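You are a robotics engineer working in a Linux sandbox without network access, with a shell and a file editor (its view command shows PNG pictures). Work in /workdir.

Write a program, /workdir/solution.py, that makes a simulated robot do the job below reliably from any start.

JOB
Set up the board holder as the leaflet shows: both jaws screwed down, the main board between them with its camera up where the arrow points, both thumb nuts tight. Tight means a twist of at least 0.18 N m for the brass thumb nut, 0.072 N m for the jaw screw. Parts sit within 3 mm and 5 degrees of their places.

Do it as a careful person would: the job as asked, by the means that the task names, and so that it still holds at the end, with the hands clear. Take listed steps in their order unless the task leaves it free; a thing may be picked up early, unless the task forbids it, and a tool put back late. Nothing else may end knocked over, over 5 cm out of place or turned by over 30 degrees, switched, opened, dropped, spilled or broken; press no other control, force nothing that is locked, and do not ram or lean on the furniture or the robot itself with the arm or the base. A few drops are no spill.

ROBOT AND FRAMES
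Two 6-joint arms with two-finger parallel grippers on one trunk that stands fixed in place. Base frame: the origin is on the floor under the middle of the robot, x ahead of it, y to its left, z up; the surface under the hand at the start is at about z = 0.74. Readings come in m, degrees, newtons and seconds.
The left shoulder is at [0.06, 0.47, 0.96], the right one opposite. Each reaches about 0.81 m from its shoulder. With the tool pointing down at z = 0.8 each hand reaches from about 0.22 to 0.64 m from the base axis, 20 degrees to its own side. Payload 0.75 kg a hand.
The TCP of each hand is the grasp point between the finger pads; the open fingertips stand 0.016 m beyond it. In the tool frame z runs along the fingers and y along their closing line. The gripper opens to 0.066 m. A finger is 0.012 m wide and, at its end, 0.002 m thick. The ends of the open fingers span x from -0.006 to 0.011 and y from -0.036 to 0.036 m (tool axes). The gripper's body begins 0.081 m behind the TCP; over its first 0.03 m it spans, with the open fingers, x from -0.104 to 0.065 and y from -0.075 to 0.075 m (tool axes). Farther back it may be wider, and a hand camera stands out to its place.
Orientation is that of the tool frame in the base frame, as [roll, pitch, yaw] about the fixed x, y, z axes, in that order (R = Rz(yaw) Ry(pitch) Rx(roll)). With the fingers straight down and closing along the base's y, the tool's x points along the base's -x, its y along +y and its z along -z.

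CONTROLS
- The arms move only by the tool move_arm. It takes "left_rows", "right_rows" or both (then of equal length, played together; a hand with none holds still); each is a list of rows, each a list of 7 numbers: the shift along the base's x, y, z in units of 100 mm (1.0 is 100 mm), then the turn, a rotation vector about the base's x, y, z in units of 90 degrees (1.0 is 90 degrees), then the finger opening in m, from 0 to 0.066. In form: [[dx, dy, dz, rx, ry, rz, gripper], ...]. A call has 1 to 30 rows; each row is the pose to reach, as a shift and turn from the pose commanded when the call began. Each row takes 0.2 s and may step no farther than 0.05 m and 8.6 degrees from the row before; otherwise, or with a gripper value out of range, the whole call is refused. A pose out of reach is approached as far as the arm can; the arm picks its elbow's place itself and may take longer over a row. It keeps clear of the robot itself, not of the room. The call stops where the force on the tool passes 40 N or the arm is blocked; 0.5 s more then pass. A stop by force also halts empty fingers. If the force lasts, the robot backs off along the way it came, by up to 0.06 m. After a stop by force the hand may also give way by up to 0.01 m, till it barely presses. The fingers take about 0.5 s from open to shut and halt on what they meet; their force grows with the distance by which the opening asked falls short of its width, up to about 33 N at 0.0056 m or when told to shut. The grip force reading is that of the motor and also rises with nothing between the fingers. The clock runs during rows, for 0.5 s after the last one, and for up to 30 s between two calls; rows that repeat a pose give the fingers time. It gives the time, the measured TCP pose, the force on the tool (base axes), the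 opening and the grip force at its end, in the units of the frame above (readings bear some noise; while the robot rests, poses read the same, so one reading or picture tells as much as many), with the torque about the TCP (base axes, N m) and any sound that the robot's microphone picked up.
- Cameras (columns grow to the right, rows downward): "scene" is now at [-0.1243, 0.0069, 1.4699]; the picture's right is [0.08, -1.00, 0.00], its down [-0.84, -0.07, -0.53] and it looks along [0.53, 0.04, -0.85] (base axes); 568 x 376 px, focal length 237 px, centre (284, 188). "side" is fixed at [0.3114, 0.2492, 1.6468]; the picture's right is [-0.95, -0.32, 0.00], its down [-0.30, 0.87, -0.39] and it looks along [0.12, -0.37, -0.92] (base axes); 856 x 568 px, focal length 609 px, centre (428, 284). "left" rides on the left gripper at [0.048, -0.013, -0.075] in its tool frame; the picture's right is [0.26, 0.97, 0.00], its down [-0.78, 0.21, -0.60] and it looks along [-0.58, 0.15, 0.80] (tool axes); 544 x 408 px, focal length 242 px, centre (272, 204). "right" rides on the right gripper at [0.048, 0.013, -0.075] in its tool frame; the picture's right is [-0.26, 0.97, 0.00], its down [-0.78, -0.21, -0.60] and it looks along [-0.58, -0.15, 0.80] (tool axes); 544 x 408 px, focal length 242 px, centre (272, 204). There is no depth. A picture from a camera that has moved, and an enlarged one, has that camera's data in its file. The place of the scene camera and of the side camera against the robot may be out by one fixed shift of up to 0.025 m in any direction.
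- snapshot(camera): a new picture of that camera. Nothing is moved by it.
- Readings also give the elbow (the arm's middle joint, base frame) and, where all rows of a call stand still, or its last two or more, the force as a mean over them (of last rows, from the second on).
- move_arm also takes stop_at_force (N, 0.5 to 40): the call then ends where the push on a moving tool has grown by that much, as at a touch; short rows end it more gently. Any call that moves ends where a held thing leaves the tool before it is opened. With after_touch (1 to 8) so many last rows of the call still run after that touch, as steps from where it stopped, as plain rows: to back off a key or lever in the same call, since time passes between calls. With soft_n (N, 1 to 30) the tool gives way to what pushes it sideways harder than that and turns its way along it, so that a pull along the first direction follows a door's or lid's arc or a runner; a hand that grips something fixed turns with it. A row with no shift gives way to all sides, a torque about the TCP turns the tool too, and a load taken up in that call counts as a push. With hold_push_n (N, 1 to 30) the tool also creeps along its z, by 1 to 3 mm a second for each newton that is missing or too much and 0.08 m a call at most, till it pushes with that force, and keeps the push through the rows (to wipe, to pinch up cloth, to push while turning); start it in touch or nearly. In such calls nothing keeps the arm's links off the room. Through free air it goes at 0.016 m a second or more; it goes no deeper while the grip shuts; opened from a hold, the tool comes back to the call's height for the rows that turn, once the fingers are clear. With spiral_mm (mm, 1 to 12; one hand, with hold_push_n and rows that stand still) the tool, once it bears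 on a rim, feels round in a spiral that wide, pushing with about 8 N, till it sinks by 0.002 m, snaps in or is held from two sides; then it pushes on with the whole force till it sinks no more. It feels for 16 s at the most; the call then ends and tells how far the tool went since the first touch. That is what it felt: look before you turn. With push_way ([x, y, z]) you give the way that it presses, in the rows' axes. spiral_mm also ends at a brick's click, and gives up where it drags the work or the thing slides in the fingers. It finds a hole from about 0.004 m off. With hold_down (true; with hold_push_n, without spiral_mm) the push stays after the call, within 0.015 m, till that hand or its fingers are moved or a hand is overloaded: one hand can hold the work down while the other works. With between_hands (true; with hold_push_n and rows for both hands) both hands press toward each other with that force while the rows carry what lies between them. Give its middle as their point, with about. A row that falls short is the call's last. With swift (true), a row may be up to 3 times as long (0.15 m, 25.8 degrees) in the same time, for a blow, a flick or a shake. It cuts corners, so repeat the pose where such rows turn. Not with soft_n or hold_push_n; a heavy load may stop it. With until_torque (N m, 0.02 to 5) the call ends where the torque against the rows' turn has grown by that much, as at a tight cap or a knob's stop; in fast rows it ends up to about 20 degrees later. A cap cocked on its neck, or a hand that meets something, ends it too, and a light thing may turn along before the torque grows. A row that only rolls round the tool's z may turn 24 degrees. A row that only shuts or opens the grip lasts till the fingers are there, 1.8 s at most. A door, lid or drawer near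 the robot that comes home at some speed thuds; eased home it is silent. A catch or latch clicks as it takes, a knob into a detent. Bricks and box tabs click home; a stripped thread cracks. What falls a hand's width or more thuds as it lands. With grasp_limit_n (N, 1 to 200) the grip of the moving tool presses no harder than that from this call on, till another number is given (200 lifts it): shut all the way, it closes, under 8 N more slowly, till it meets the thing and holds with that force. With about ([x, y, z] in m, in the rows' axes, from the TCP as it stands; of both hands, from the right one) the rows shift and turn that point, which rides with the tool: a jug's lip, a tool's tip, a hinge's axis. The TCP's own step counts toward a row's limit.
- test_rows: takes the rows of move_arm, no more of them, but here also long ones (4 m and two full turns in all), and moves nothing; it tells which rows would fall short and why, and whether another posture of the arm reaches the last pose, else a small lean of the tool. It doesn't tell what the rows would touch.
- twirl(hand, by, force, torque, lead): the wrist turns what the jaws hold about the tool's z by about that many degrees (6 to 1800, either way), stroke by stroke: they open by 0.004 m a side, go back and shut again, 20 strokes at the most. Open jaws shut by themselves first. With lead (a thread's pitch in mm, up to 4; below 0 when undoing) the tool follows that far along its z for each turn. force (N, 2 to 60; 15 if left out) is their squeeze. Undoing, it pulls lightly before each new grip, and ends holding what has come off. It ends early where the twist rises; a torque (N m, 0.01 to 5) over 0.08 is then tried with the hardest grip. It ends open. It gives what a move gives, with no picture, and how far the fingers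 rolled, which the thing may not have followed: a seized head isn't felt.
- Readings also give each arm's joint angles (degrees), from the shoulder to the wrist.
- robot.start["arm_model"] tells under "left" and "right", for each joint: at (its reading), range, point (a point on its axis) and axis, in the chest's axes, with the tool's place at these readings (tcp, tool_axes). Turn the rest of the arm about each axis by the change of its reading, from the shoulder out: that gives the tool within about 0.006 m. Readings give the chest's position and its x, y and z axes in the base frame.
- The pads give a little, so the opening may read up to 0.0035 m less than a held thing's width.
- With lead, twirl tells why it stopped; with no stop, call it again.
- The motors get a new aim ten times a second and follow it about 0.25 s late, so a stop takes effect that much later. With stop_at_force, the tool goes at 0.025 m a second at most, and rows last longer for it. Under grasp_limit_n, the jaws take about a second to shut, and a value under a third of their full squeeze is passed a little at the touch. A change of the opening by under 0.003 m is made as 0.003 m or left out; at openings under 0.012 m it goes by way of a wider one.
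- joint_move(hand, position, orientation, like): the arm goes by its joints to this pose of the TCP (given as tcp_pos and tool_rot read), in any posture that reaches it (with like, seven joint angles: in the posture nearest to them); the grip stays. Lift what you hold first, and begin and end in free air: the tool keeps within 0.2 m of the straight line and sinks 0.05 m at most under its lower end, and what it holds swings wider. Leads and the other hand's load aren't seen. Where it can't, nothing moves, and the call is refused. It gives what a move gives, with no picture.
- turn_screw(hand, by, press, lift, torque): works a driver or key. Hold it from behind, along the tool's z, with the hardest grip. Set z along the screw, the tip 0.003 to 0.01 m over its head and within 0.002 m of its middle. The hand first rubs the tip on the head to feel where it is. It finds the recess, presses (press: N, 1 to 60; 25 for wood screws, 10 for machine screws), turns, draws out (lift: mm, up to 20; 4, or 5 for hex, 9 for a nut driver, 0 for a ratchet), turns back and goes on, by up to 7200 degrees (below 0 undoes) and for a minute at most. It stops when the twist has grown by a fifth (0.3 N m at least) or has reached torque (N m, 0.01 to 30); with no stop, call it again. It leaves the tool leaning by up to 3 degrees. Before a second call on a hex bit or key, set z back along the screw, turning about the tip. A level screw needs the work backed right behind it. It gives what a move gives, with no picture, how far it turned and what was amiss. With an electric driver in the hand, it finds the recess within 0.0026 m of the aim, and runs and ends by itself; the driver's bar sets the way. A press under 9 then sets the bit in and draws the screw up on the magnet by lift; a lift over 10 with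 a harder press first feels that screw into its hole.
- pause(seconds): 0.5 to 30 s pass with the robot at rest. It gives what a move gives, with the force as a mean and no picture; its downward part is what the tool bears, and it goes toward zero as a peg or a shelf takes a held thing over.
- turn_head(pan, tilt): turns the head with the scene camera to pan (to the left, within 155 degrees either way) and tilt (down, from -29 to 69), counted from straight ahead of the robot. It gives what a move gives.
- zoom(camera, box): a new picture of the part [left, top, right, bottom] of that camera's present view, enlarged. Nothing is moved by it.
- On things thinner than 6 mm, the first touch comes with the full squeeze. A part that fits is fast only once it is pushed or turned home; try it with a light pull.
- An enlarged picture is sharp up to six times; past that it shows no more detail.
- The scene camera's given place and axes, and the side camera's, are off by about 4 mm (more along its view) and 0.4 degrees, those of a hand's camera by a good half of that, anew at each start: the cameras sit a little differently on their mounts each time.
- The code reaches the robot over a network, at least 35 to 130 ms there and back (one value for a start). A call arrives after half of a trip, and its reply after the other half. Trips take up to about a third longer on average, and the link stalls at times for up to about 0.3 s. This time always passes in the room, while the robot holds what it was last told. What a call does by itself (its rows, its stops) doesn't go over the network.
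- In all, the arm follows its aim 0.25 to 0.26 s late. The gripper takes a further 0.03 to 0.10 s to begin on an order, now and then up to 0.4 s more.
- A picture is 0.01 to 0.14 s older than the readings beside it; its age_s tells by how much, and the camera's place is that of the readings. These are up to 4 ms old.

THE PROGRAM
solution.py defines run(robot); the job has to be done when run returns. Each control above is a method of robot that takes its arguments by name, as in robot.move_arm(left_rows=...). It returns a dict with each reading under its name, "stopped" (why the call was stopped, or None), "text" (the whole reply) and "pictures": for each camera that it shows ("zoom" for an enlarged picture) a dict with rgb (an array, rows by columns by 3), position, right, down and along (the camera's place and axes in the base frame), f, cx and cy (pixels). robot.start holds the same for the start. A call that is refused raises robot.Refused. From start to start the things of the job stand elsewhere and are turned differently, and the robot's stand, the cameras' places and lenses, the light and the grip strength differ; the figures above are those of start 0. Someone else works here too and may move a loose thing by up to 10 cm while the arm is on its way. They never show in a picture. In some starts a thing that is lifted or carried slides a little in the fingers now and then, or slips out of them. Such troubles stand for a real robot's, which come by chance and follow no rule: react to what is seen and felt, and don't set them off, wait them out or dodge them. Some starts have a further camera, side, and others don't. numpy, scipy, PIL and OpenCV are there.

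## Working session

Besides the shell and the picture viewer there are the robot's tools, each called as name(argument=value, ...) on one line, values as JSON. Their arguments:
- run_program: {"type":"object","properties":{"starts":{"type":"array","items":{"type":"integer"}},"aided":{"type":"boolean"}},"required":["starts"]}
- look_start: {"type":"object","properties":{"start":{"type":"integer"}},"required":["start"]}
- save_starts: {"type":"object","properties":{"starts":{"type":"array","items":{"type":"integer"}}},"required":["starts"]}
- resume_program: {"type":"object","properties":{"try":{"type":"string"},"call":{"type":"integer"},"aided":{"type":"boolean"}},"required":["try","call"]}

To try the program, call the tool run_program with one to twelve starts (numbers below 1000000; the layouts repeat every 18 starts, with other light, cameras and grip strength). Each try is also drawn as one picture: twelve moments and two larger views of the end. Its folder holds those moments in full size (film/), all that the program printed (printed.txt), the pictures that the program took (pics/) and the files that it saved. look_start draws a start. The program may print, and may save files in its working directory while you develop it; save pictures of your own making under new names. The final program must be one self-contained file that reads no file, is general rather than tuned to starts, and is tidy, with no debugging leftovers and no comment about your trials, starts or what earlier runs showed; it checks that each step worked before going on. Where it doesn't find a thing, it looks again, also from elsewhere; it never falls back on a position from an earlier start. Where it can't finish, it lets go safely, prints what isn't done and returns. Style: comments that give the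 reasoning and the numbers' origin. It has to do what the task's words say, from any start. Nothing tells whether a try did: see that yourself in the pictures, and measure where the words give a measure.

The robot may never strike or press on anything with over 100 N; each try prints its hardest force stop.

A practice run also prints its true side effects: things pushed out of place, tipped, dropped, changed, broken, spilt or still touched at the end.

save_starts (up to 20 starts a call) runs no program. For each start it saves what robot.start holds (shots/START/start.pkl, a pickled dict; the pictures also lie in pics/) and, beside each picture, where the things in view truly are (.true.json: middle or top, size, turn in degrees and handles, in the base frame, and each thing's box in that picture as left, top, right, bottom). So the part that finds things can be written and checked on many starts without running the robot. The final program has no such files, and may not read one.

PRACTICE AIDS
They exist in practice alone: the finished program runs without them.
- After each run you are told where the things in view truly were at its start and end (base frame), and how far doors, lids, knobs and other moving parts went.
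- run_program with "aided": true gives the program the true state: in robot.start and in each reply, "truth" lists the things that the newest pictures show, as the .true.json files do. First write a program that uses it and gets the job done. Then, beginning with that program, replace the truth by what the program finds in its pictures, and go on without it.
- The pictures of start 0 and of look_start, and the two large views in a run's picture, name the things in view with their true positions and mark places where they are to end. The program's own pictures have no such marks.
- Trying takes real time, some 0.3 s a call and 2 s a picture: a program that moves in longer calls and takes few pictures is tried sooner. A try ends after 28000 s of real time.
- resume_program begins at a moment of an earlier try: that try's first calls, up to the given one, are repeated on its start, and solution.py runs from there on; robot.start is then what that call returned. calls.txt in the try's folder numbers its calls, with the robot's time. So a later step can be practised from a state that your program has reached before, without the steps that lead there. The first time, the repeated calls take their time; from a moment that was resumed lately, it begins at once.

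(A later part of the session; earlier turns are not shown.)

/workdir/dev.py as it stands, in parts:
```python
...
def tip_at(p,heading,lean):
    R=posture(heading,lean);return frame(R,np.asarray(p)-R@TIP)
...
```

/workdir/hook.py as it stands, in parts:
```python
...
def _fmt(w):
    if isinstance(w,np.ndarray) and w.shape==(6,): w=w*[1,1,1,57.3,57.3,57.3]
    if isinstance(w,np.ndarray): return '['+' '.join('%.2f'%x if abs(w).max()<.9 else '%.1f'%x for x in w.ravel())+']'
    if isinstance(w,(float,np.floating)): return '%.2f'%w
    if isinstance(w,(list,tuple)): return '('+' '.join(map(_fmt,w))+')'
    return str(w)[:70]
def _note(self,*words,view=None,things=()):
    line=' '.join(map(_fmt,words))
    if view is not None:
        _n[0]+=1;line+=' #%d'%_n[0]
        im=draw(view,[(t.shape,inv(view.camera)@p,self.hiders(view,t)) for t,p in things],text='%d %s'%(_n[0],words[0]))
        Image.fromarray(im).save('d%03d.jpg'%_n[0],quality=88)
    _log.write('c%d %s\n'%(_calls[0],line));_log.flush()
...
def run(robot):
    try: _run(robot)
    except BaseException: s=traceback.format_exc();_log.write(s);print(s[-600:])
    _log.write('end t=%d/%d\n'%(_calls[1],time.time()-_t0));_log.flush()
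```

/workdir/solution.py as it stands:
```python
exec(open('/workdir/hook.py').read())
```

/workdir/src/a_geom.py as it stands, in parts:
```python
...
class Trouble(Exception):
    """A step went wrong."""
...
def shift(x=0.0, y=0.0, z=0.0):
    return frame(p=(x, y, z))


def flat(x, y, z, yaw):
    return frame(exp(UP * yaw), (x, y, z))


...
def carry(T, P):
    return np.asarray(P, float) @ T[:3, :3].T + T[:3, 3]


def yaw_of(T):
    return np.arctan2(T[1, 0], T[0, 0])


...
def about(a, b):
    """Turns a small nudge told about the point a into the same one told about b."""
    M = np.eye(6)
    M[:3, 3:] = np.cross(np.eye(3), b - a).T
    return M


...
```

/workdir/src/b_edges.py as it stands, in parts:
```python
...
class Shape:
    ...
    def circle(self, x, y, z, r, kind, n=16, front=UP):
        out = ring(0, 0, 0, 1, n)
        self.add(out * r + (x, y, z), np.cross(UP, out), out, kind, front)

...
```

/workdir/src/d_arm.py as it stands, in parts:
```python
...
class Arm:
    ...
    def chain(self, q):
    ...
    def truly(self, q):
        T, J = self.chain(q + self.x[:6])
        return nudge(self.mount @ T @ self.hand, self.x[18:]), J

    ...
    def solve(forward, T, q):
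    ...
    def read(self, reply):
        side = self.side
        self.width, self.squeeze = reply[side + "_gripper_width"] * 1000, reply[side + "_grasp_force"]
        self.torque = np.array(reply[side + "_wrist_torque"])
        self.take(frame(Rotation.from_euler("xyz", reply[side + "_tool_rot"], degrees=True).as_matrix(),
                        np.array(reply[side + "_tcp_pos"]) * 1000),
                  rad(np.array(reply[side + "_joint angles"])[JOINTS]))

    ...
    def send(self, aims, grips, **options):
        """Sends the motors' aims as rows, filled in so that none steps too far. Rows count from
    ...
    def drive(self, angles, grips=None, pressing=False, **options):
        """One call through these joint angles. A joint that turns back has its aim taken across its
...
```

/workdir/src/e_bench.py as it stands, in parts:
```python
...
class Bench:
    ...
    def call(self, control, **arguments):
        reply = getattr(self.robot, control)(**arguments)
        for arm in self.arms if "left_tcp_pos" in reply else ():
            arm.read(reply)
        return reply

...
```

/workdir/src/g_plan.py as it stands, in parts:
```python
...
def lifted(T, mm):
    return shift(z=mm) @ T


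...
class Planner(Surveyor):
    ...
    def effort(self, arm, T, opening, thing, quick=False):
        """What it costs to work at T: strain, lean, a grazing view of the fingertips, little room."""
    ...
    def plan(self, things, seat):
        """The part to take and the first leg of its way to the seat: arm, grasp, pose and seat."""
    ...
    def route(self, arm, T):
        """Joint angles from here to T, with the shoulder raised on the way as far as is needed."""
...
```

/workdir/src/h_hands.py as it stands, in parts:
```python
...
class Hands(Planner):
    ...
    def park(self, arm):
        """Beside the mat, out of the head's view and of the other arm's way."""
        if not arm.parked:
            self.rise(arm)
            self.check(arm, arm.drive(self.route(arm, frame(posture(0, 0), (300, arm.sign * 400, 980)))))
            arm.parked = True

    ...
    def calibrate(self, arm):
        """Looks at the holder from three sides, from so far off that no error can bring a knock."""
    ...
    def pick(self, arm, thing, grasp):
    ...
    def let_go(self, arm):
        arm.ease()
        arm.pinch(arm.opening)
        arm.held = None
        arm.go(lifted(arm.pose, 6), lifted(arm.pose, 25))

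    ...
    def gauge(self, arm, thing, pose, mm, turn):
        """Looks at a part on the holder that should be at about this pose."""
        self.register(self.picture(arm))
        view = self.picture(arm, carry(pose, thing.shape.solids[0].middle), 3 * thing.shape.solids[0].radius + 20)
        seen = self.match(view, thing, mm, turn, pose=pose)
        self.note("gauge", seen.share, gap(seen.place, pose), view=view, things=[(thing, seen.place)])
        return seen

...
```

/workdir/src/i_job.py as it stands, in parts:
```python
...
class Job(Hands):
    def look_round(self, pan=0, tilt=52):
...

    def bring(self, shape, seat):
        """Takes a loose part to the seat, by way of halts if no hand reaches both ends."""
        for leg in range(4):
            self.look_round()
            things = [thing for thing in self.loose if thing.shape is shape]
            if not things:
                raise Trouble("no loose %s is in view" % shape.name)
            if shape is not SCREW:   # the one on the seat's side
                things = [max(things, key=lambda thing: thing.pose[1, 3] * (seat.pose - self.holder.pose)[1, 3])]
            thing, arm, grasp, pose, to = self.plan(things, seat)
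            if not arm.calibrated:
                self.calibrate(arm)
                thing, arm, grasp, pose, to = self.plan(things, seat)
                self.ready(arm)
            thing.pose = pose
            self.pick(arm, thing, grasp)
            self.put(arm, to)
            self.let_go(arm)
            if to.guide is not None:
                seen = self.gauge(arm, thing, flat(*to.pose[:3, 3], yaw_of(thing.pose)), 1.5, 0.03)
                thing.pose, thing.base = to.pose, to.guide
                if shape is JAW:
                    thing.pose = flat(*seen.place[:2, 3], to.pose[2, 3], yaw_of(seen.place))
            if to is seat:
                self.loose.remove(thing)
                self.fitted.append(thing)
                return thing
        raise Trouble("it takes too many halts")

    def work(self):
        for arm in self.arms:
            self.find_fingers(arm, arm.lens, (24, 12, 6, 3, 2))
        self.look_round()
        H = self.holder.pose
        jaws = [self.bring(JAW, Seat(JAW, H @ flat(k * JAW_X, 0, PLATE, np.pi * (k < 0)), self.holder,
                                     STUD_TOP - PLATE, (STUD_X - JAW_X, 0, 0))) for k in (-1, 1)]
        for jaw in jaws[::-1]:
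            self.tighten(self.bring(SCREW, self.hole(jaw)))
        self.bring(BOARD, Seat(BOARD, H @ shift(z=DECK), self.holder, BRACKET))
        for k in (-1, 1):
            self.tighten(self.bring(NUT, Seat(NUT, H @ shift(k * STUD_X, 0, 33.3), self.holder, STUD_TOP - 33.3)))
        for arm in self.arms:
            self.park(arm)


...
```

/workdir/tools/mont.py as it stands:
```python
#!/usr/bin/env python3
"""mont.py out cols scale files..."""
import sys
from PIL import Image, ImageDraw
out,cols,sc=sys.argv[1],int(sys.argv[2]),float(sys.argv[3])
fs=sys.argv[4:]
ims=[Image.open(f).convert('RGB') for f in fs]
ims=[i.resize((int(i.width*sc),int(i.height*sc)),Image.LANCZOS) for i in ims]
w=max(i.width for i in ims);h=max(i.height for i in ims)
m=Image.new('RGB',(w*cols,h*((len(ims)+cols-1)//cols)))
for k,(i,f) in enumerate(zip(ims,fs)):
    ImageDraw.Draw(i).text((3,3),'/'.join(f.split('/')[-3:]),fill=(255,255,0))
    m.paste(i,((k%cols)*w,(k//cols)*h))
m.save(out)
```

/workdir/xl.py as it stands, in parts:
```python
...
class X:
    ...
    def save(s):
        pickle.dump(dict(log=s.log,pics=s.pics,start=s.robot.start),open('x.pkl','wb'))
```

```bash
cd /workdir; python - <<'E'
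s=open('src/i_job.py').read()
a=s.index("    def bring(");b=s.index("    def work(")
s=s[:a]+'''    def leg(self, shape, seat):
        """Takes a loose part to the seat, or to a halt if no hand reaches both ends."""
        self.look_round()
        things = [thing for thing in self.loose if thing.shape is shape]
        if not things:
            raise Trouble("no loose %s is in view" % shape.name)
        if shape is not SCREW:   # the one on the seat's side
            things = [max(things, key=lambda thing: thing.pose[1, 3] * (seat.pose - self.holder.pose)[1, 3])]
        thing, arm, grasp, pose, to = self.plan(things, seat)
        while not arm.calibrated:
            self.calibrate(arm)
            thing, arm, grasp, pose, to = self.plan(things, seat)
        thing.pose = pose
        self.pick(arm, thing, grasp)
        self.put(arm, to)
        self.let_go(arm)
        if to.guide is not None:
            seen = self.gauge(arm, thing, flat(*to.pose[:3, 3], yaw_of(thing.pose)), 1.5, 0.03)
            thing.pose, thing.base = to.pose, to.guide
            if shape is JAW:
                thing.pose = flat(*seen.place[:2, 3], to.pose[2, 3], yaw_of(seen.place))
        if to is seat:
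            self.loose.remove(thing)
            self.fitted.append(thing)
            return thing

    def lay_down(self, arm):
        thing = arm.held
        halts = [halt for halt in self.halts(thing) if halt.guide is None]
        self.put(arm, min(halts, key=lambda halt: min(self.effort(arm, pose @ inv(arm.hold), arm.opening, thing)
                                                      for pose in halt.poses)))
        self.let_go(arm)

    def bring(self, shape, seat):
        for attempt in range(8):
            try:
                thing = self.leg(shape, seat)
                if thing:
                    return thing
            except Trouble as trouble:
                print("The %s: %s." % (shape.name, trouble))
                for arm in self.arms:
                    if arm.held:
                        self.lay_down(arm)
        raise Trouble("the %s isn't in its place" % shape.name)

'''+s[b:]
open('src/i_job.py','w').write(s)
s=open('hook.py').read()
s=s.replace("print(s[-600:])","print(s[-250:])").replace("    line=' '.join(map(_fmt,words))\n","    if words[0]=='survey': words=('survey',' '.join('%s(%d,%d,%d)'%(n[-3:],*p) for n,p in words[1]))\n    line=' '.join(map(_fmt,words))\n").replace("return str(w)[:70]","return str(w)[:190]")
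open('hook.py','w').write(s)
E
```

```text
(no output)
```

run_program(starts=[26])

```text
start 26: the program ran to its end; ended at 281 s after 236 calls; force stops 0; side effects: none; picture: runs/030_start26/film.png
truly, at the start (base frame, m): blue holder jaw middle [0.426, 0.185, 0.748], turned -176.0 degrees; blue holder jaw middle [0.476, -0.284, 0.748], turned -30.0 degrees; green main board middle [0.317, -0.036, 0.742], turned -59.0 degrees; jaw screw middle [0.37, 0.155, 0.755], turned -90.0 degrees; jaw screw middle [0.37, 0.119, 0.755], turned -90.0 degrees; brass thumb nut middle [0.328, -0.216, 0.746], turned -89.0 degrees; brass thumb nut middle [0.42, -0.377, 0.746], turned -143.0 degrees; stubby screwdriver middle [0.308, 0.086, 0.756], turned -65.0 degrees; leaflet middle [0.721, -0.05, 0.873], turned -76.0 degrees
truly, at the end (base frame, m): blue holder jaw middle [0.435, -0.009, 0.762], turned 89.0 degrees; blue holder jaw middle [0.435, -0.147, 0.762], turned -90.0 degrees; green main board middle [0.317, -0.036, 0.742], turned -59.0 degrees; jaw screw middle [0.37, 0.155, 0.755], turned -90.0 degrees; jaw screw middle [0.37, 0.119, 0.755], turned -90.0 degrees; brass thumb nut middle [0.328, -0.216, 0.746], turned -89.0 degrees; brass thumb nut middle [0.42, -0.377, 0.746], turned -143.0 degrees; stubby screwdriver middle [0.308, 0.086, 0.756], turned -65.0 degrees; leaflet middle [0.721, -0.05, 0.873], turned -76.0 degrees
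The screw: it isn't where it was.
The screw: it isn't where it was.
The screw: it isn't where it was.
The screw: it isn't where it was.
The screw: it isn't where it was.
The screw: it isn't where it was.
The screw: it isn't where it was.
The screw: it isn't where it was.
hten(self.bring(SCREW, self.hole(jaw)))
                 ~~~~~~~~~~^^^^^^^^^^^^^^^^^^^^^^^
  File "/workdir/src/i_job.py", line 65, in bring
    raise Trouble("the %s isn't in its place" % shape.name)
<run_path>.Trouble: the screw isn't in its place
```

```bash
cd /workdir; d=$(ls -d runs/* | tail -1); wc -l $d/log.txt; grep -v survey $d/log.txt | sed -n '10,170p' | cut -c1-150
```

```text
138 runs/030_start26/log.txt
c34 spot 0.99 [-1.2 -0.3 0.7 -0.4 0.2 -0.1] #1
c36 spot 1.00 [0.08 0.30 -0.03 -0.01 -0.15 0.04] #2
c41 grip [-2.1 -1.0 -0.2 0.6 -0.5 -0.1] 59.20 33.40
c43 held 0.99 211 [-0.33 0.06 -0.68 -0.34 -0.62 0.15] #3
c43 == put left [439.7 -2.9 753.8] t=49/42
c46 reg l True [0.26 0.12 0.47 0.03 0.00 0.02] (h-90 l8)
c47 held 0.93 200 [-0.09 0.11 0.14 0.38 -0.11 0.04] #4
c49 reg l True [-0.27 0.04 0.11 0.01 0.02 -0.03] (h-90 l9)
c50 held 0.92 197 [0.03 0.01 0.04 0.07 0.21 -0.01] #5
c51  aim [-0.4 -0.5 3.4]
c52  aim [-0.1 -0.5 4.0]
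c53  aim [0.5 0.8 3.6]
c54  aim [-0.5 0.9 0.6]
c55  aim [0.08 -0.16 0.77]
c56  sink -0.73 [-0.3 0.6 -1.6]
c57  sink -2.23 [0.8 -0.3 -2.2]
c58  sink -3.73 [-0.3 0.9 -9.9]
c60  sink -14.90 [0.5 -0.5 -14.6]
c61  sink -16.90 [0.4 -0.5 -15.6]
c62  sink -18.90 [0.1 0.2 -19.3]
c63  sink -20.90 [-0.4 -0.3 -20.7]
c64  sink -22.90 [-0.1 -0.1 -22.7]
c65  sink -24.90 [-0.1 0.5 -24.9]
c66  sink -26.90 [-0.1 -0.2 -27.4]
c67  sink -28.90 [-0.0 -0.3 -27.4]
c68  sink -30.90 [0.0 -0.4 -27.5]
c68 down [0.0 -0.4 -27.5] 27.20
c72 reg l True [0.29 -0.10 -0.28 -0.02 0.05 -0.02] (h-90 l10)
c73 gauge 0.99 [-0.13 -0.48 -0.58 -0.03 -0.59 0.11] #6
c83 plan -0.30 right 58 True
c83 == calibrate right t=81/70
c85 reg r True [1.8 8.2 0.2 0.5 -1.4 0.3] (h46 l10)
c87 reg r True [0.16 0.06 -0.15 -0.05 0.06 -0.06] (h81 l9)
c89 reg r True [0.14 0.51 0.56 -0.05 -0.06 0.03] (h11 l10)
c89 plan -0.30 right 58 True
c89 == pick right jaw (h-120 l0) t=96/79
c91 spot 1.00 [-3.5 0.7 3.5 0.2 0.2 -0.0] #7
c93 spot 1.00 [-0.04 0.00 0.08 -0.01 0.05 -0.02] #8
c98 grip [-1.5 -1.0 -0.1 -0.3 0.2 -0.2] 57.30 33.20
c100 held 0.99 227 [-0.32 -0.32 -0.04 -0.62 0.26 0.19] #9
c100 == put right [439.1 -140.9 753.8] t=112/88
c105 reg r True [0.82 0.27 0.36 -0.13 0.20 -0.02] (h179 l0)
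c106 held 0.98 226 [0.01 0.02 0.04 0.04 -0.05 -0.04] #10
c108 reg r True [0.00 0.23 -0.19 -0.02 0.01 0.01] (h179 l0)
c109 held 0.97 224 [0.0 -0.0 0.2 -0.1 -1.3 0.1] #11
c110  aim [1.0 0.2 5.4]
c111  aim [-1.4 0.3 2.2]
c112  aim [1.2 -0.1 2.6]
c113  aim [-0.0 1.3 2.6]
c114  aim [1.2 -0.1 3.4]
c115  aim [-1.3 -0.3 2.2]
c116  sink 0.66 [0.3 -0.8 2.4]
c117  sink -0.84 [-0.46 -0.18 0.09]
c118  sink -2.34 [0.1 1.0 -1.2]
c119  sink -3.84 [-0.7 -0.4 -4.5]
c121  sink -22.54 [-0.1 -0.2 -22.6]
c122  sink -24.54 [-0.1 0.2 -23.0]
c123  sink -26.54 [-0.0 0.6 -25.3]
c124  sink -28.54 [-0.0 0.7 -26.8]
c125  sink -30.54 [0.4 0.6 -28.0]
c126  sink -32.54 [0.4 0.6 -28.1]
c126 down [0.4 0.6 -28.1] 27.20
c130 reg r True [0.01 0.05 0.67 -0.07 -0.07 -0.01] (h179 l0)
c131 gauge 0.99 [-0.39 -0.09 -0.72 0.22 -0.75 -0.16] #12
c143 plan 1.10 right 9.00 True
c143 == pick right screw (h59 l28) t=158/123
c145 spot 0.85 [-2.4 -0.6 1.8 0.1 -0.1 0.2] #13
c145 on base 0.56 [0.0 0.1 0.3 -0.8 1.2 -0.0] #14
c147 spot 0.88 [0.20 0.14 0.13 0.08 -0.10 0.02] #15
c147 on base 0.45 [0.05 -0.00 0.16 -0.15 0.14 -0.00] #16
c147 !! pick it isn't where it was
c158 plan 1.10 right 9.00 True
c158 == pick right screw (h59 l28) t=175/136
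c160 spot 0.85 [-2.2 -0.4 1.6 0.1 -0.1 0.1] #17
c160 on base 0.53 [0.1 0.0 0.2 -1.0 1.1 -0.0] #18
c160 !! pick it isn't where it was
c171 plan 1.10 right 9.00 True
c171 == pick right screw (h59 l28) t=191/149
c173 spot 0.85 [-2.5 -0.3 2.0 0.1 -0.1 0.2] #19
c173 on base 0.47 [0.1 0.1 0.2 -1.0 1.0 0.0] #20
c173 !! pick it isn't where it was
c183 plan 1.10 right 9.00 True
c183 == pick right screw (h59 l28) t=208/161
c185 spot 0.84 [-2.3 -0.4 1.8 0.0 -0.1 0.2] #21
c185 on base 0.50 [0.1 0.1 0.3 -0.8 1.1 0.0] #22
c185 !! pick it isn't where it was
c196 plan 1.10 right 9.00 True
c196 == pick right screw (h59 l28) t=224/174
c198 spot 0.84 [-2.2 -0.4 2.1 0.0 -0.2 0.2] #23
c198 on base 0.50 [0.1 0.1 0.2 -1.2 1.2 0.0] #24
c198 !! pick it isn't where it was
c209 plan 1.10 right 9.00 True
c209 == pick right screw (h59 l28) t=240/185
c211 spot 0.85 [-2.2 -0.6 2.1 -0.1 -0.2 0.1] #25
c211 on base 0.53 [0.1 0.1 0.3 -1.0 1.2 0.0] #26
c211 !! pick it isn't where it was
c222 plan 1.10 right 9.00 True
c222 == pick right screw (h59 l28) t=255/197
c224 spot 0.84 [-2.2 -0.3 1.7 0.0 -0.1 0.1] #27
c224 on base 0.53 [0.1 0.1 0.2 -0.9 1.1 0.0] #28
c224 !! pick it isn't where it was
c234 plan 1.10 right 9.00 True
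c234 == pick right screw (h59 l28) t=271/209
c236 spot 0.84 [-2.2 -0.4 2.2 0.0 -0.1 0.1] #29
c236 on base 0.53 [0.1 0.1 0.2 -1.0 1.0 0.0] #30
c236 !! pick it isn't where it was
Traceback (most recent call last):
  File "<string>", line 40, in run
  File "/workdir/src/i_job.py", line 84, in run
    Job(robot).work()
    ~~~~~~~~~~~~~~~^^
  File "/workdir/src/i_job.py", line 75, in work
    self.tighten(self.bring(SCREW, self.hole(jaw)))
                 ~~~~~~~~~~^^^^^^^^^^^^^^^^^^^^^^^
  File "/workdir/src/i_job.py", line 65, in bring
    raise Trouble("the %s isn't in its place" % shape.name)
<run_path>.Trouble: the screw isn't in its place
end t=280/212
```

```bash
cd /workdir; cat > /tmp/probe_fr.py <<'E'
exec(open('/workdir/dev.py').read())
def run(robot):
    b=Job(robot);rng=np.random.default_rng(1);D=[]
    for arm in b.arms: b.park(arm)
    for arm,p,h,l in((b.arms[0],(440,60,850),-45,0),(b.arms[1],(540,-20,850),45,30)):
        arm.drive(b.route(arm,tip_at(p,rad(h),rad(l))));arm.parked=False
        unit_=rad([.06,.25,.12,.05,.06,.06]);aim=arm.goal+arm.lag;rec=[(aim,arm.q)]
        for s in [1]*12+[-1]*14+[1]*14+[rng.choice([-1,1],6)*rng.uniform(1,14,6) for _ in range(24)]:
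            aim=aim+unit_*s;arm.send([aim],None);arm.goal,arm.lag=aim,0*aim;rec.append((aim,arm.q))
        D.append(np.array(rec));b.park(arm)
    pickle.dump(D,open('x.pkl','wb'))
E
cp /tmp/probe_fr.py solution.py; rm -f /tmp/a.png; python tools/mont.py /tmp/a.png 2 1.0 runs/030_start26/d01[3-6].jpg
```

```text
(no output)
```

View /tmp/a.png

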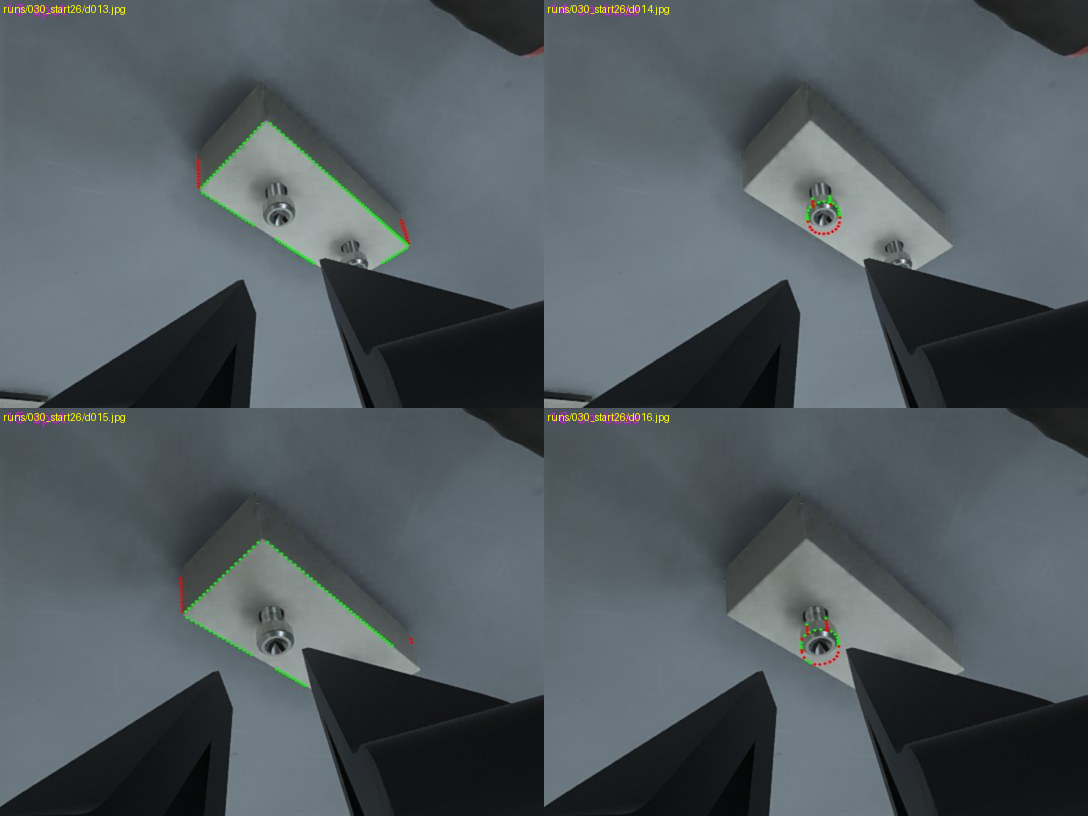

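run_program(starts=[26,19,21])

```text
start 26: the program ran to its end; ended at 139 s after 136 calls; force stops 1, the hardest at 40 N; side effects: none; picture: runs/031_start26/film.png
truly, at the start (base frame, m): blue holder jaw middle [0.426, 0.185, 0.748], turned -176.0 degrees; blue holder jaw middle [0.476, -0.284, 0.748], turned -30.0 degrees; green main board middle [0.317, -0.036, 0.742], turned -59.0 degrees; jaw screw middle [0.37, 0.155, 0.755], turned -90.0 degrees; jaw screw middle [0.37, 0.119, 0.755], turned -90.0 degrees; brass thumb nut middle [0.328, -0.216, 0.746], turned -89.0 degrees; brass thumb nut middle [0.42, -0.377, 0.746], turned -143.0 degrees; stubby screwdriver middle [0.308, 0.086, 0.756], turned -65.0 degrees; leaflet middle [0.721, -0.05, 0.873], turned -76.0 degrees
truly, at the end (base frame, m): blue holder jaw middle [0.426, 0.185, 0.748], turned -176.0 degrees; blue holder jaw middle [0.476, -0.284, 0.748], turned -30.0 degrees; green main board middle [0.317, -0.036, 0.742], turned -59.0 degrees; jaw screw middle [0.37, 0.155, 0.755], turned -90.0 degrees; jaw screw middle [0.37, 0.119, 0.755], turned -90.0 degrees; brass thumb nut middle [0.328, -0.216, 0.746], turned -89.0 degrees; brass thumb nut middle [0.42, -0.377, 0.746], turned -143.0 degrees; stubby screwdriver middle [0.308, 0.086, 0.756], turned -65.0 degrees; yellow screwdriver middle [0.317, -0.785, 0.81], turned 137.0 degrees

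start 19: the program ran to its end; ended at 134 s after 136 calls; force stops 2, the hardest at 49 N; side effects: none; picture: runs/031_start19/film.png
truly, at the start (base frame, m): blue holder jaw middle [0.384, 0.107, 0.748], turned 154.0 degrees; blue holder jaw middle [0.445, -0.313, 0.748], turned 163.0 degrees; green main board middle [0.235, -0.072, 0.753], turned -100.0 degrees; jaw screw middle [0.32, 0.155, 0.755], turned -90.0 degrees; jaw screw middle [0.32, 0.119, 0.755], turned -90.0 degrees; brass thumb nut middle [0.291, -0.212, 0.746], turned -53.0 degrees; brass thumb nut middle [0.311, -0.34, 0.746], turned -107.0 degrees; stubby screwdriver middle [0.243, 0.171, 0.756], turned -58.0 degrees; leaflet middle [0.604, -0.029, 0.873], turned -99.0 degrees
truly, at the end (base frame, m): blue holder jaw middle [0.414, 0.162, 0.748], turned 156.0 degrees; blue holder jaw middle [0.445, -0.313, 0.748], turned 163.0 degrees; green main board middle [0.235, -0.072, 0.753], turned -100.0 degrees; jaw screw middle [0.32, 0.155, 0.755], turned -90.0 degrees; jaw screw middle [0.32, 0.119, 0.755], turned -90.0 degrees; brass thumb nut middle [0.291, -0.212, 0.746], turned -53.0 degrees; brass thumb nut middle [0.311, -0.34, 0.746], turned -107.0 degrees; stubby screwdriver middle [0.243, 0.171, 0.756], turned -58.0 degrees; yellow screwdriver middle [0.268, -0.785, 0.81], turned 137.0 degrees

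start 21: the program ran to its end; ended at 128 s after 136 calls; force stops 2, the hardest at 52 N; side effects: none; picture: runs/031_start21/film.png
truly, at the start (base frame, m): blue holder jaw middle [0.68, 0.22, 0.748], turned -173.0 degrees; blue holder jaw middle [0.567, -0.173, 0.748], turned 8.0 degrees; green main board middle [0.34, 0.035, 0.742], turned -87.0 degrees; jaw screw middle [0.47, 0.255, 0.755], turned -90.0 degrees; jaw screw middle [0.47, 0.219, 0.755], turned -90.0 degrees; brass thumb nut middle [0.384, -0.058, 0.746], turned 87.0 degrees; brass thumb nut middle [0.331, -0.143, 0.746], turned -77.0 degrees; stubby screwdriver middle [0.359, 0.159, 0.756], turned -71.0 degrees
truly, at the end (base frame, m): blue holder jaw middle [0.68, 0.22, 0.748], turned -173.0 degrees; blue holder jaw middle [0.567, -0.173, 0.748], turned 8.0 degrees; green main board middle [0.34, 0.035, 0.742], turned -87.0 degrees; jaw screw middle [0.47, 0.255, 0.755], turned -90.0 degrees; jaw screw middle [0.47, 0.219, 0.755], turned -90.0 degrees; brass thumb nut middle [0.384, -0.058, 0.746], turned 87.0 degrees; brass thumb nut middle [0.331, -0.143, 0.746], turned -77.0 degrees; stubby screwdriver middle [0.359, 0.159, 0.756], turned -71.0 degrees; yellow screwdriver middle [0.418, -0.685, 0.81], turned 137.0 degrees
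```

```bash
cd /workdir; echo "exec(open('/workdir/hook.py').read())" > solution.py; grep -n -i "stop" runs/031_start*/calls.txt | cut -c1-200 | head; cat > /tmp/fr.py <<'E'
exec(open('/workdir/dev.py').read())
st=pickle.load(open('/workdir/shots/0/start.pkl','rb'))
class Rb: start=st
b=Bench(Rb)
W,Hh=300,200;img=np.full((Hh*6,W*5,3),255,np.uint8);r=0
for f in sorted(glob.glob('runs/031_*/x.pkl')):
    for k,D in enumerate(pickle.load(open(f,'rb'))):
        print(f,k,'min tip z',min(carry(b.arms[k].chain(q)[0],TIP)[2] for q in D[:,1]).round())
        D=deg(D[:41]);A,Q=D[:,0]-D[0,0],D[:,1]-D[0,1]
        for j in range(5):
            s=abs(A[:,j]).max()*1.35;pts=np.c_[W*j+W/2+A[:,j]/s*W*.6-50,Hh*r+Hh/2-Q[:,j]/s*Hh*.6+30].astype(np.int32)
            cv2.polylines(img,[pts],False,(150,150,255));[cv2.circle(img,tuple(p),2,(200,0,0) if i<13 else (0,150,0) if i<27 else (0,0,0),-1) for i,p in enumerate(pts)]
            cv2.putText(img,'j%d b=%.2f'%(j,((A-Q)[[11,12,39,40],j].mean()-(A-Q)[[25,26],j].mean())/2),(W*j+5,Hh*r+15),0,.5,(0,0,0))
        r+=1
Image.fromarray(img).save('/tmp/a.png')
E
rm -f /tmp/a.png; python /tmp/fr.py
```

```text
runs/031_start19/x.pkl 0 min tip z 755.0
runs/031_start19/x.pkl 1 min tip z 742.0
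runs/031_start21/x.pkl 0 min tip z 743.0
runs/031_start21/x.pkl 1 min tip z 755.0
runs/031_start26/x.pkl 0 min tip z 749.0
runs/031_start26/x.pkl 1 min tip z 742.0
```

View /tmp/a.png

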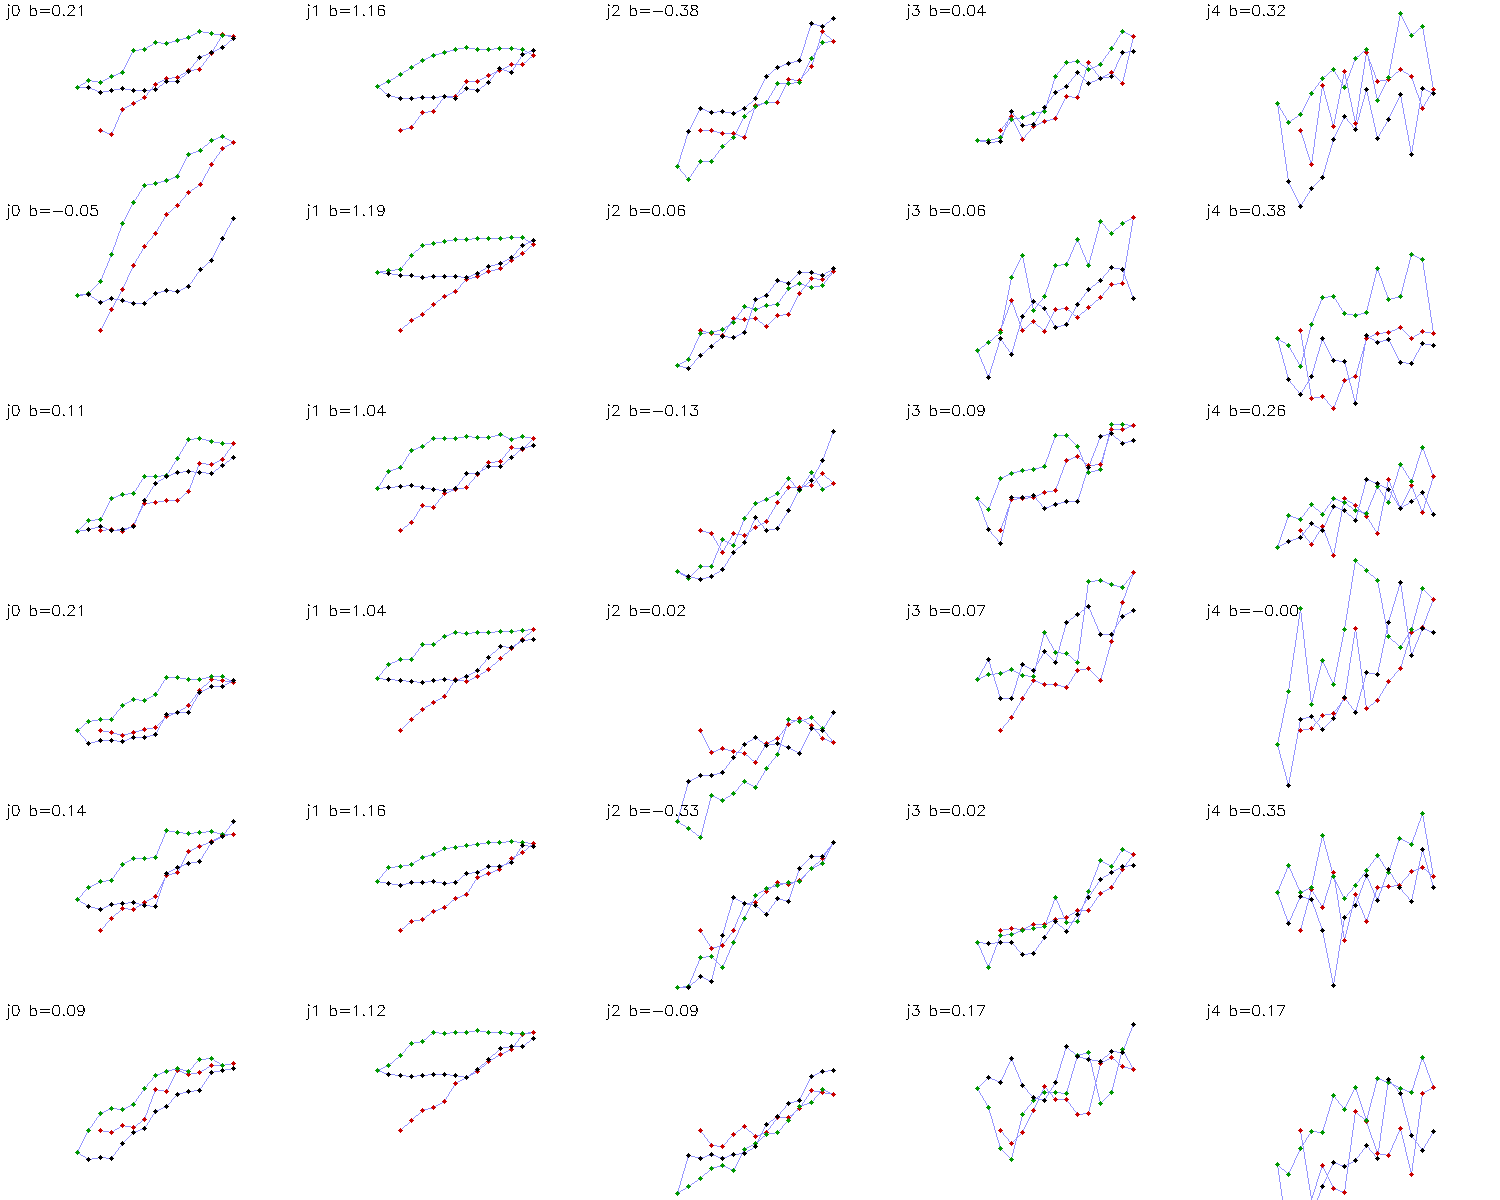

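```bash
cd /workdir; cat > solution.py <<'E'
exec(open('/workdir/dev.py').read())
def run(robot):
    b=Job(robot);arm=b.arms[0];b.park(b.arms[1]);D={}
    arm.drive(b.route(arm,tip_at((440,60,900),rad(-45),rad(10))))
    def test(name,rows,n=14,**o):
        P=[]
        for i in range(n):
            b.call('move_arm',left_rows=[list(r) for r in rows],**o);P.append(np.r_[carry(arm.told,TIP),deg(gap(arm.told,T0)[3:]),deg(arm.q)])
        d=np.diff(P[3:],axis=0);print('%-12s'%name,'mean',d.mean(0)[:3],'sd',d.std(0)[:6],'q',d.std(0)[6:]);D[name]=np.array(P)
    T0=arm.told;r=lambda x=0,y=0,z=0:[x/100,y/100,z/100,0,0,0,.066]
    test('zero',[r()]);test('zero x5',[r()]*5);test('tiny',[r(z=-.02)]);test('0.3',[r(z=-.3)],24);test('1',[r(z=-1)]);test('1 x4',[r(z=-1)]*4)
    test('1 ramp',[r(z=-k/4) for k in(1,2,3,4)]);test('1 stop',[r(z=-1)],stop_at_force=30);test('up3',[r(z=3)]);test('x1',[r(x=-1)]);test('y.3',[r(y=.3)],20)
    P=[]
    for i in range(8): b.call('pause',seconds=.5);P.append(carry(arm.told,TIP))
    print('pause',np.diff(P,axis=0).std(0));pickle.dump(D,open('x.pkl','wb'))
E
```

```text
(no output)
```

run_program(starts=[26])

```text
start 26: the program ran to its end; ended at 187 s after 180 calls; force stops 0; side effects: none; picture: runs/032_start26/film.png
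truly, at the start (base frame, m): blue holder jaw middle [0.426, 0.185, 0.748], turned -176.0 degrees; blue holder jaw middle [0.476, -0.284, 0.748], turned -30.0 degrees; green main board middle [0.317, -0.036, 0.742], turned -59.0 degrees; jaw screw middle [0.37, 0.155, 0.755], turned -90.0 degrees; jaw screw middle [0.37, 0.119, 0.755], turned -90.0 degrees; brass thumb nut middle [0.328, -0.216, 0.746], turned -89.0 degrees; brass thumb nut middle [0.42, -0.377, 0.746], turned -143.0 degrees; stubby screwdriver middle [0.308, 0.086, 0.756], turned -65.0 degrees; leaflet middle [0.721, -0.05, 0.873], turned -76.0 degrees
truly, at the end (base frame, m): blue holder jaw middle [0.426, 0.185, 0.748], turned -176.0 degrees; blue holder jaw middle [0.476, -0.284, 0.748], turned -30.0 degrees; green main board middle [0.317, -0.036, 0.742], turned -59.0 degrees; jaw screw middle [0.37, 0.155, 0.755], turned -90.0 degrees; jaw screw middle [0.37, 0.119, 0.755], turned -90.0 degrees; brass thumb nut middle [0.328, -0.216, 0.746], turned -89.0 degrees; brass thumb nut middle [0.42, -0.377, 0.746], turned -143.0 degrees; stubby screwdriver middle [0.308, 0.086, 0.756], turned -65.0 degrees; leaflet middle [0.721, -0.05, 0.873], turned -76.0 degrees; yellow screwdriver middle [0.317, -0.785, 0.81], turned 137.0 degrees
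zero         mean [ 0.11 -0.05  0.05] sd [0.08 0.05 0.19 0.03 0.03 0.  ] q [0.01 0.03 0.08 0.   0.08 0.01]
zero x5      mean [ 0.05 -0.03 -0.06] sd [0.05 0.06 0.07 0.   0.   0.03] q [0.01 0.01 0.03 0.01 0.02 0.03]
tiny         mean [ 0.    0.01 -0.06] sd [0.04 0.03 0.09 0.   0.   0.  ] q [0.   0.01 0.03 0.   0.02 0.  ]
0.3          mean [ 0.06 -0.05 -0.16] sd [0.16 0.15 0.08 0.05 0.05 0.  ] q [0.01 0.03 0.05 0.02 0.08 0.02]
1            mean [-0.06  0.06 -1.01] sd [0.31 0.27 0.91 0.12 0.09 0.01] q [0.02 0.08 0.13 0.06 0.14 0.05]
1 x4         mean [-0.03  0.02 -1.14] sd [0.32 0.36 1.01 0.12 0.07 0.01] q [0.02 0.1  0.14 0.05 0.11 0.04]
1 ramp       mean [ 0.   -0.04 -0.96] sd [0.27 0.29 0.81 0.09 0.09 0.  ] q [0.01 0.06 0.13 0.01 0.15 0.01]
1 stop       mean [-0.03 -0.   -0.95] sd [0.46 0.5  0.78 0.11 0.07 0.01] q [0.02 0.07 0.2  0.05 0.18 0.04]
up3          mean [-0.15  0.13  1.86] sd [0.34 0.4  1.03 0.08 0.08 0.  ] q [0.01 0.08 0.16 0.01 0.11 0.01]
x1           mean [-0.93  0.05  0.14] sd [0.58 0.45 0.45 0.06 0.04 0.05] q [0.07 0.11 0.17 0.05 0.12 0.07]
y.3          mean [-0.11  0.26  0.02] sd [0.18 0.33 0.38 0.04 0.04 0.04] q [0.02 0.05 0.1  0.01 0.08 0.05]
pause [0.05 0.09 0.03]
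```

```bash
cd /workdir; echo "exec(open('/workdir/hook.py').read())" > solution.py; cat > /tmp/fr2.py <<'E'
exec(open('/workdir/dev.py').read())
st=pickle.load(open('/workdir/shots/0/start.pkl','rb'))
class Rb: start=st
b=Bench(Rb);X=[];Y=[];Z=[]
for f in sorted(glob.glob('runs/031_*/x.pkl')):
    for k,D in enumerate(pickle.load(open(f,'rb'))):
        z=np.array([carry(b.arms[k].chain(q)[0],TIP)[2] for q in D[:,1]]);n=np.argmax(z<775) if (z<775).any() else len(z)
        D=deg(D[:n]);A,Q=D[:,0],D[:,1];E=A-Q;best=[]
        S=np.zeros_like(A);B=np.array([.17,1.1,.3,.05,.15,.13])
        for i in range(1,n): S[i]=np.clip(S[i-1]+(A[i]-A[i-1])/B,-1,1)
        X.append(np.diff(S,axis=0)[10:]);Y.append(np.diff(E,axis=0)[10:]);Z.append(np.diff(A,axis=0)[10:])
        x,y=X[-1][30:],Y[-1][30:];print(f[5:16],k,n,(x*y).sum(0)/(x*x).sum(0))
X,Y,Z=map(np.vstack,(X,Y,Z));M=np.c_[X,Z];W=np.linalg.lstsq(M,Y,rcond=None)[0];print(W.T);print((Y-M@W).std(0))
D=pickle.load(open('runs/032_start26/x.pkl','rb'))
for k in('1','1 ramp'): print(k);print((D[k]-D[k][0])[:,[0,1,2,6,7,8,9,10]].T)
E
python /tmp/fr2.py
```

```text
031_start19 0 52 [0.18 1.01 0.19 0.1  0.2  0.16]
031_start19 1 43 [  nan  1.19   nan  0.05  0.31 -0.19]
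031_start21 0 52 [0.1  1.08 0.19 0.14 0.1  0.12]
031_start21 1 43 [ nan 1.12  nan 0.08 0.3  0.01]
031_start26 0 52 [0.18 0.9  0.37 0.1  0.26 0.09]
031_start26 1 43 [  nan  1.25   nan -0.06  0.29  0.03]
[[ 0.14  0.02 -0.05  0.04 -0.01  0.04 -0.09  0.01  0.03 -0.18 -0.03 -0.04]
 [ 0.    0.86 -0.07  0.02  0.12  0.09 -0.11  0.13  0.07  0.02 -0.25 -0.16]
 [-0.07  0.15  0.5   0.09 -0.47 -0.09  0.27 -0.27 -0.02  0.1   0.59  0.3 ]
 [-0.    0.01  0.03  0.07 -0.04 -0.05  0.14 -0.03 -0.01  0.22  0.08  0.07]
 [-0.05 -0.06 -0.08  0.03  0.28  0.12 -0.11  0.14  0.06 -0.3  -0.18 -0.3 ]
 [-0.05  0.09 -0.04  0.06  0.    0.18 -0.25  0.02  0.03 -0.34 -0.17 -0.04]]
[0.07 0.14 0.23 0.14 0.25 0.19]
1
[[  0.     0.     0.    -0.64  -0.3   -1.04  -1.12  -1.22  -1.42  -1.32  -1.34  -0.9   -1.02  -1.24]
 [  0.     0.1    0.     0.74   0.4    0.94   1.06   1.16   1.36   1.32   1.34   0.9    1.22   1.38]
 [  0.    -0.3   -0.6   -3.1   -3.2   -5.9   -6.1   -7.5   -9.2   -9.4   -9.6   -9.7  -11.2  -13.2 ]
 [  0.    -0.01  -0.    -0.01  -0.01   0.01   0.05   0.05   0.05   0.01   0.     0.    -0.01   0.03]
 [  0.    -0.     0.03   0.09   0.04   0.14   0.12   0.16   0.18   0.13   0.22   0.2    0.29   0.5 ]
 [  0.     0.06   0.07   0.42   0.55   0.89   0.96   1.16   1.45   1.59   1.47   1.54   1.66   1.65]
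 [  0.     0.    -0.     0.01   0.     0.01  -0.11  -0.11  -0.11   0.     0.01  -0.     0.    -0.1 ]
 [  0.    -0.06  -0.09  -0.31  -0.59  -0.82  -0.87  -1.12  -1.43  -1.62  -1.48  -1.74  -1.85  -1.85]]
1 ramp
[[  0.    -0.12  -0.12  -0.02   0.18   0.4   -0.22  -0.12   0.12  -0.22  -0.12  -0.24   0.     0.  ]
 [  0.     0.32   0.32   0.32   0.12   0.1    0.62   0.52  -0.02   0.32   0.32   0.34   0.    -0.1 ]
 [  0.    -0.6   -1.    -2.8   -3.2   -3.7   -6.4   -6.8   -7.1   -9.3  -10.4  -10.7  -11.2  -12.4 ]
 [  0.    -0.02  -0.02  -0.02  -0.02  -0.04  -0.03  -0.03  -0.01  -0.01  -0.02  -0.01   0.     0.01]
 [  0.     0.05   0.07   0.2    0.29   0.28   0.36   0.41   0.4    0.59   0.68   0.76   0.73   0.83]
 [  0.     0.02   0.06   0.18   0.1    0.23   0.61   0.59   0.7    0.76   0.81   0.72   0.9    0.96]
 [  0.     0.01   0.01   0.01   0.01   0.01   0.01   0.01  -0.01   0.     0.     0.01  -0.    -0.  ]
 [  0.     0.03  -0.03  -0.28  -0.29  -0.51  -0.87  -0.9   -1.2   -1.25  -1.4   -1.28  -1.63  -1.79]]/tmp/fr2.py:12: RuntimeWarning: invalid value encountered in divide
  x,y=X[-1][30:],Y[-1][30:];print(f[5:16],k,n,(x*y).sum(0)/(x*x).sum(0))
```

```bash
cd /workdir; cat > solution.py <<'E'
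exec(open('/workdir/dev.py').read())
def slant(arm,pt,mouth):
    T,J=arm.truly(arm.q);p=carry(T,pt);J=(about(T[:3,3],p)@J)[:3];way=J[:,1]/J[2,1];off=p-mouth
    return off[:2]-way[:2]*off[2],off[2],J[:2]-np.outer(way[:2],J[2]),J
def run(robot):
    b=Job(robot);rng=np.random.default_rng(0);pt=TIP+(0,0,18)
    old=Arm.play
    Arm.play=lambda s,q:old(s,q)*[.8,.95,.6,1,1,1]
    for arm in b.arms: b.park(arm)
    for arm,p,h,l in((b.arms[0],(440,60,830),-45,0),(b.arms[1],(540,-20,830),45,30),(b.arms[1],(500,-20,830),-90,-40)):
        T=tip_at(p,rad(h),rad(l));pt=carry(inv(T),np.array(p)-(0,0,18));arm.drive(b.route(arm,lifted(T,20)));arm.parked=False
        for name,w in(('wrist',[0,0,0,1,1,0]),('all',[.3,0,.5,1,1,0]),('big',[1,0,1,0,0,0])):
            res=[]
            for trial in range(5):
                G=shift(*rng.uniform(-3,3,2),0)@T;mouth=carry(G,pt);arm.go(lifted(G,10));arm.go(lifted(G,4));es=[]
                for n in range(10):
                    e,z,A,J=slant(arm,pt,mouth);es.append(norm(e))
                    if norm(e)<.22: break
                    w=np.array(w,float);M=A*w;dq=-w*(M.T@np.linalg.solve(M@M.T+np.eye(2)*100,e))*.8
                    arm.drive([arm.goal+dq],pressing=True)
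                z0=z;tr=[]
                for k in range(8):
                    arm.drive([arm.goal+np.eye(6)[1]*(-max(1.5,z-.5) if k==0 else -1.5)/J[2,1]],pressing=True);e,z,A,J=slant(arm,pt,mouth);tr.append((z,norm(e)))
                    if z<-1: break
                res.append('%.1f>%.2f n%d z%.1f|%s'%(es[0],es[-1],n,z0,' '.join('%.1f:%.2f'%t for t in tr[-2:])))
            print(h,l,name,' ; '.join(res))
        b.park(arm)
E
```

```text
(no output)
```

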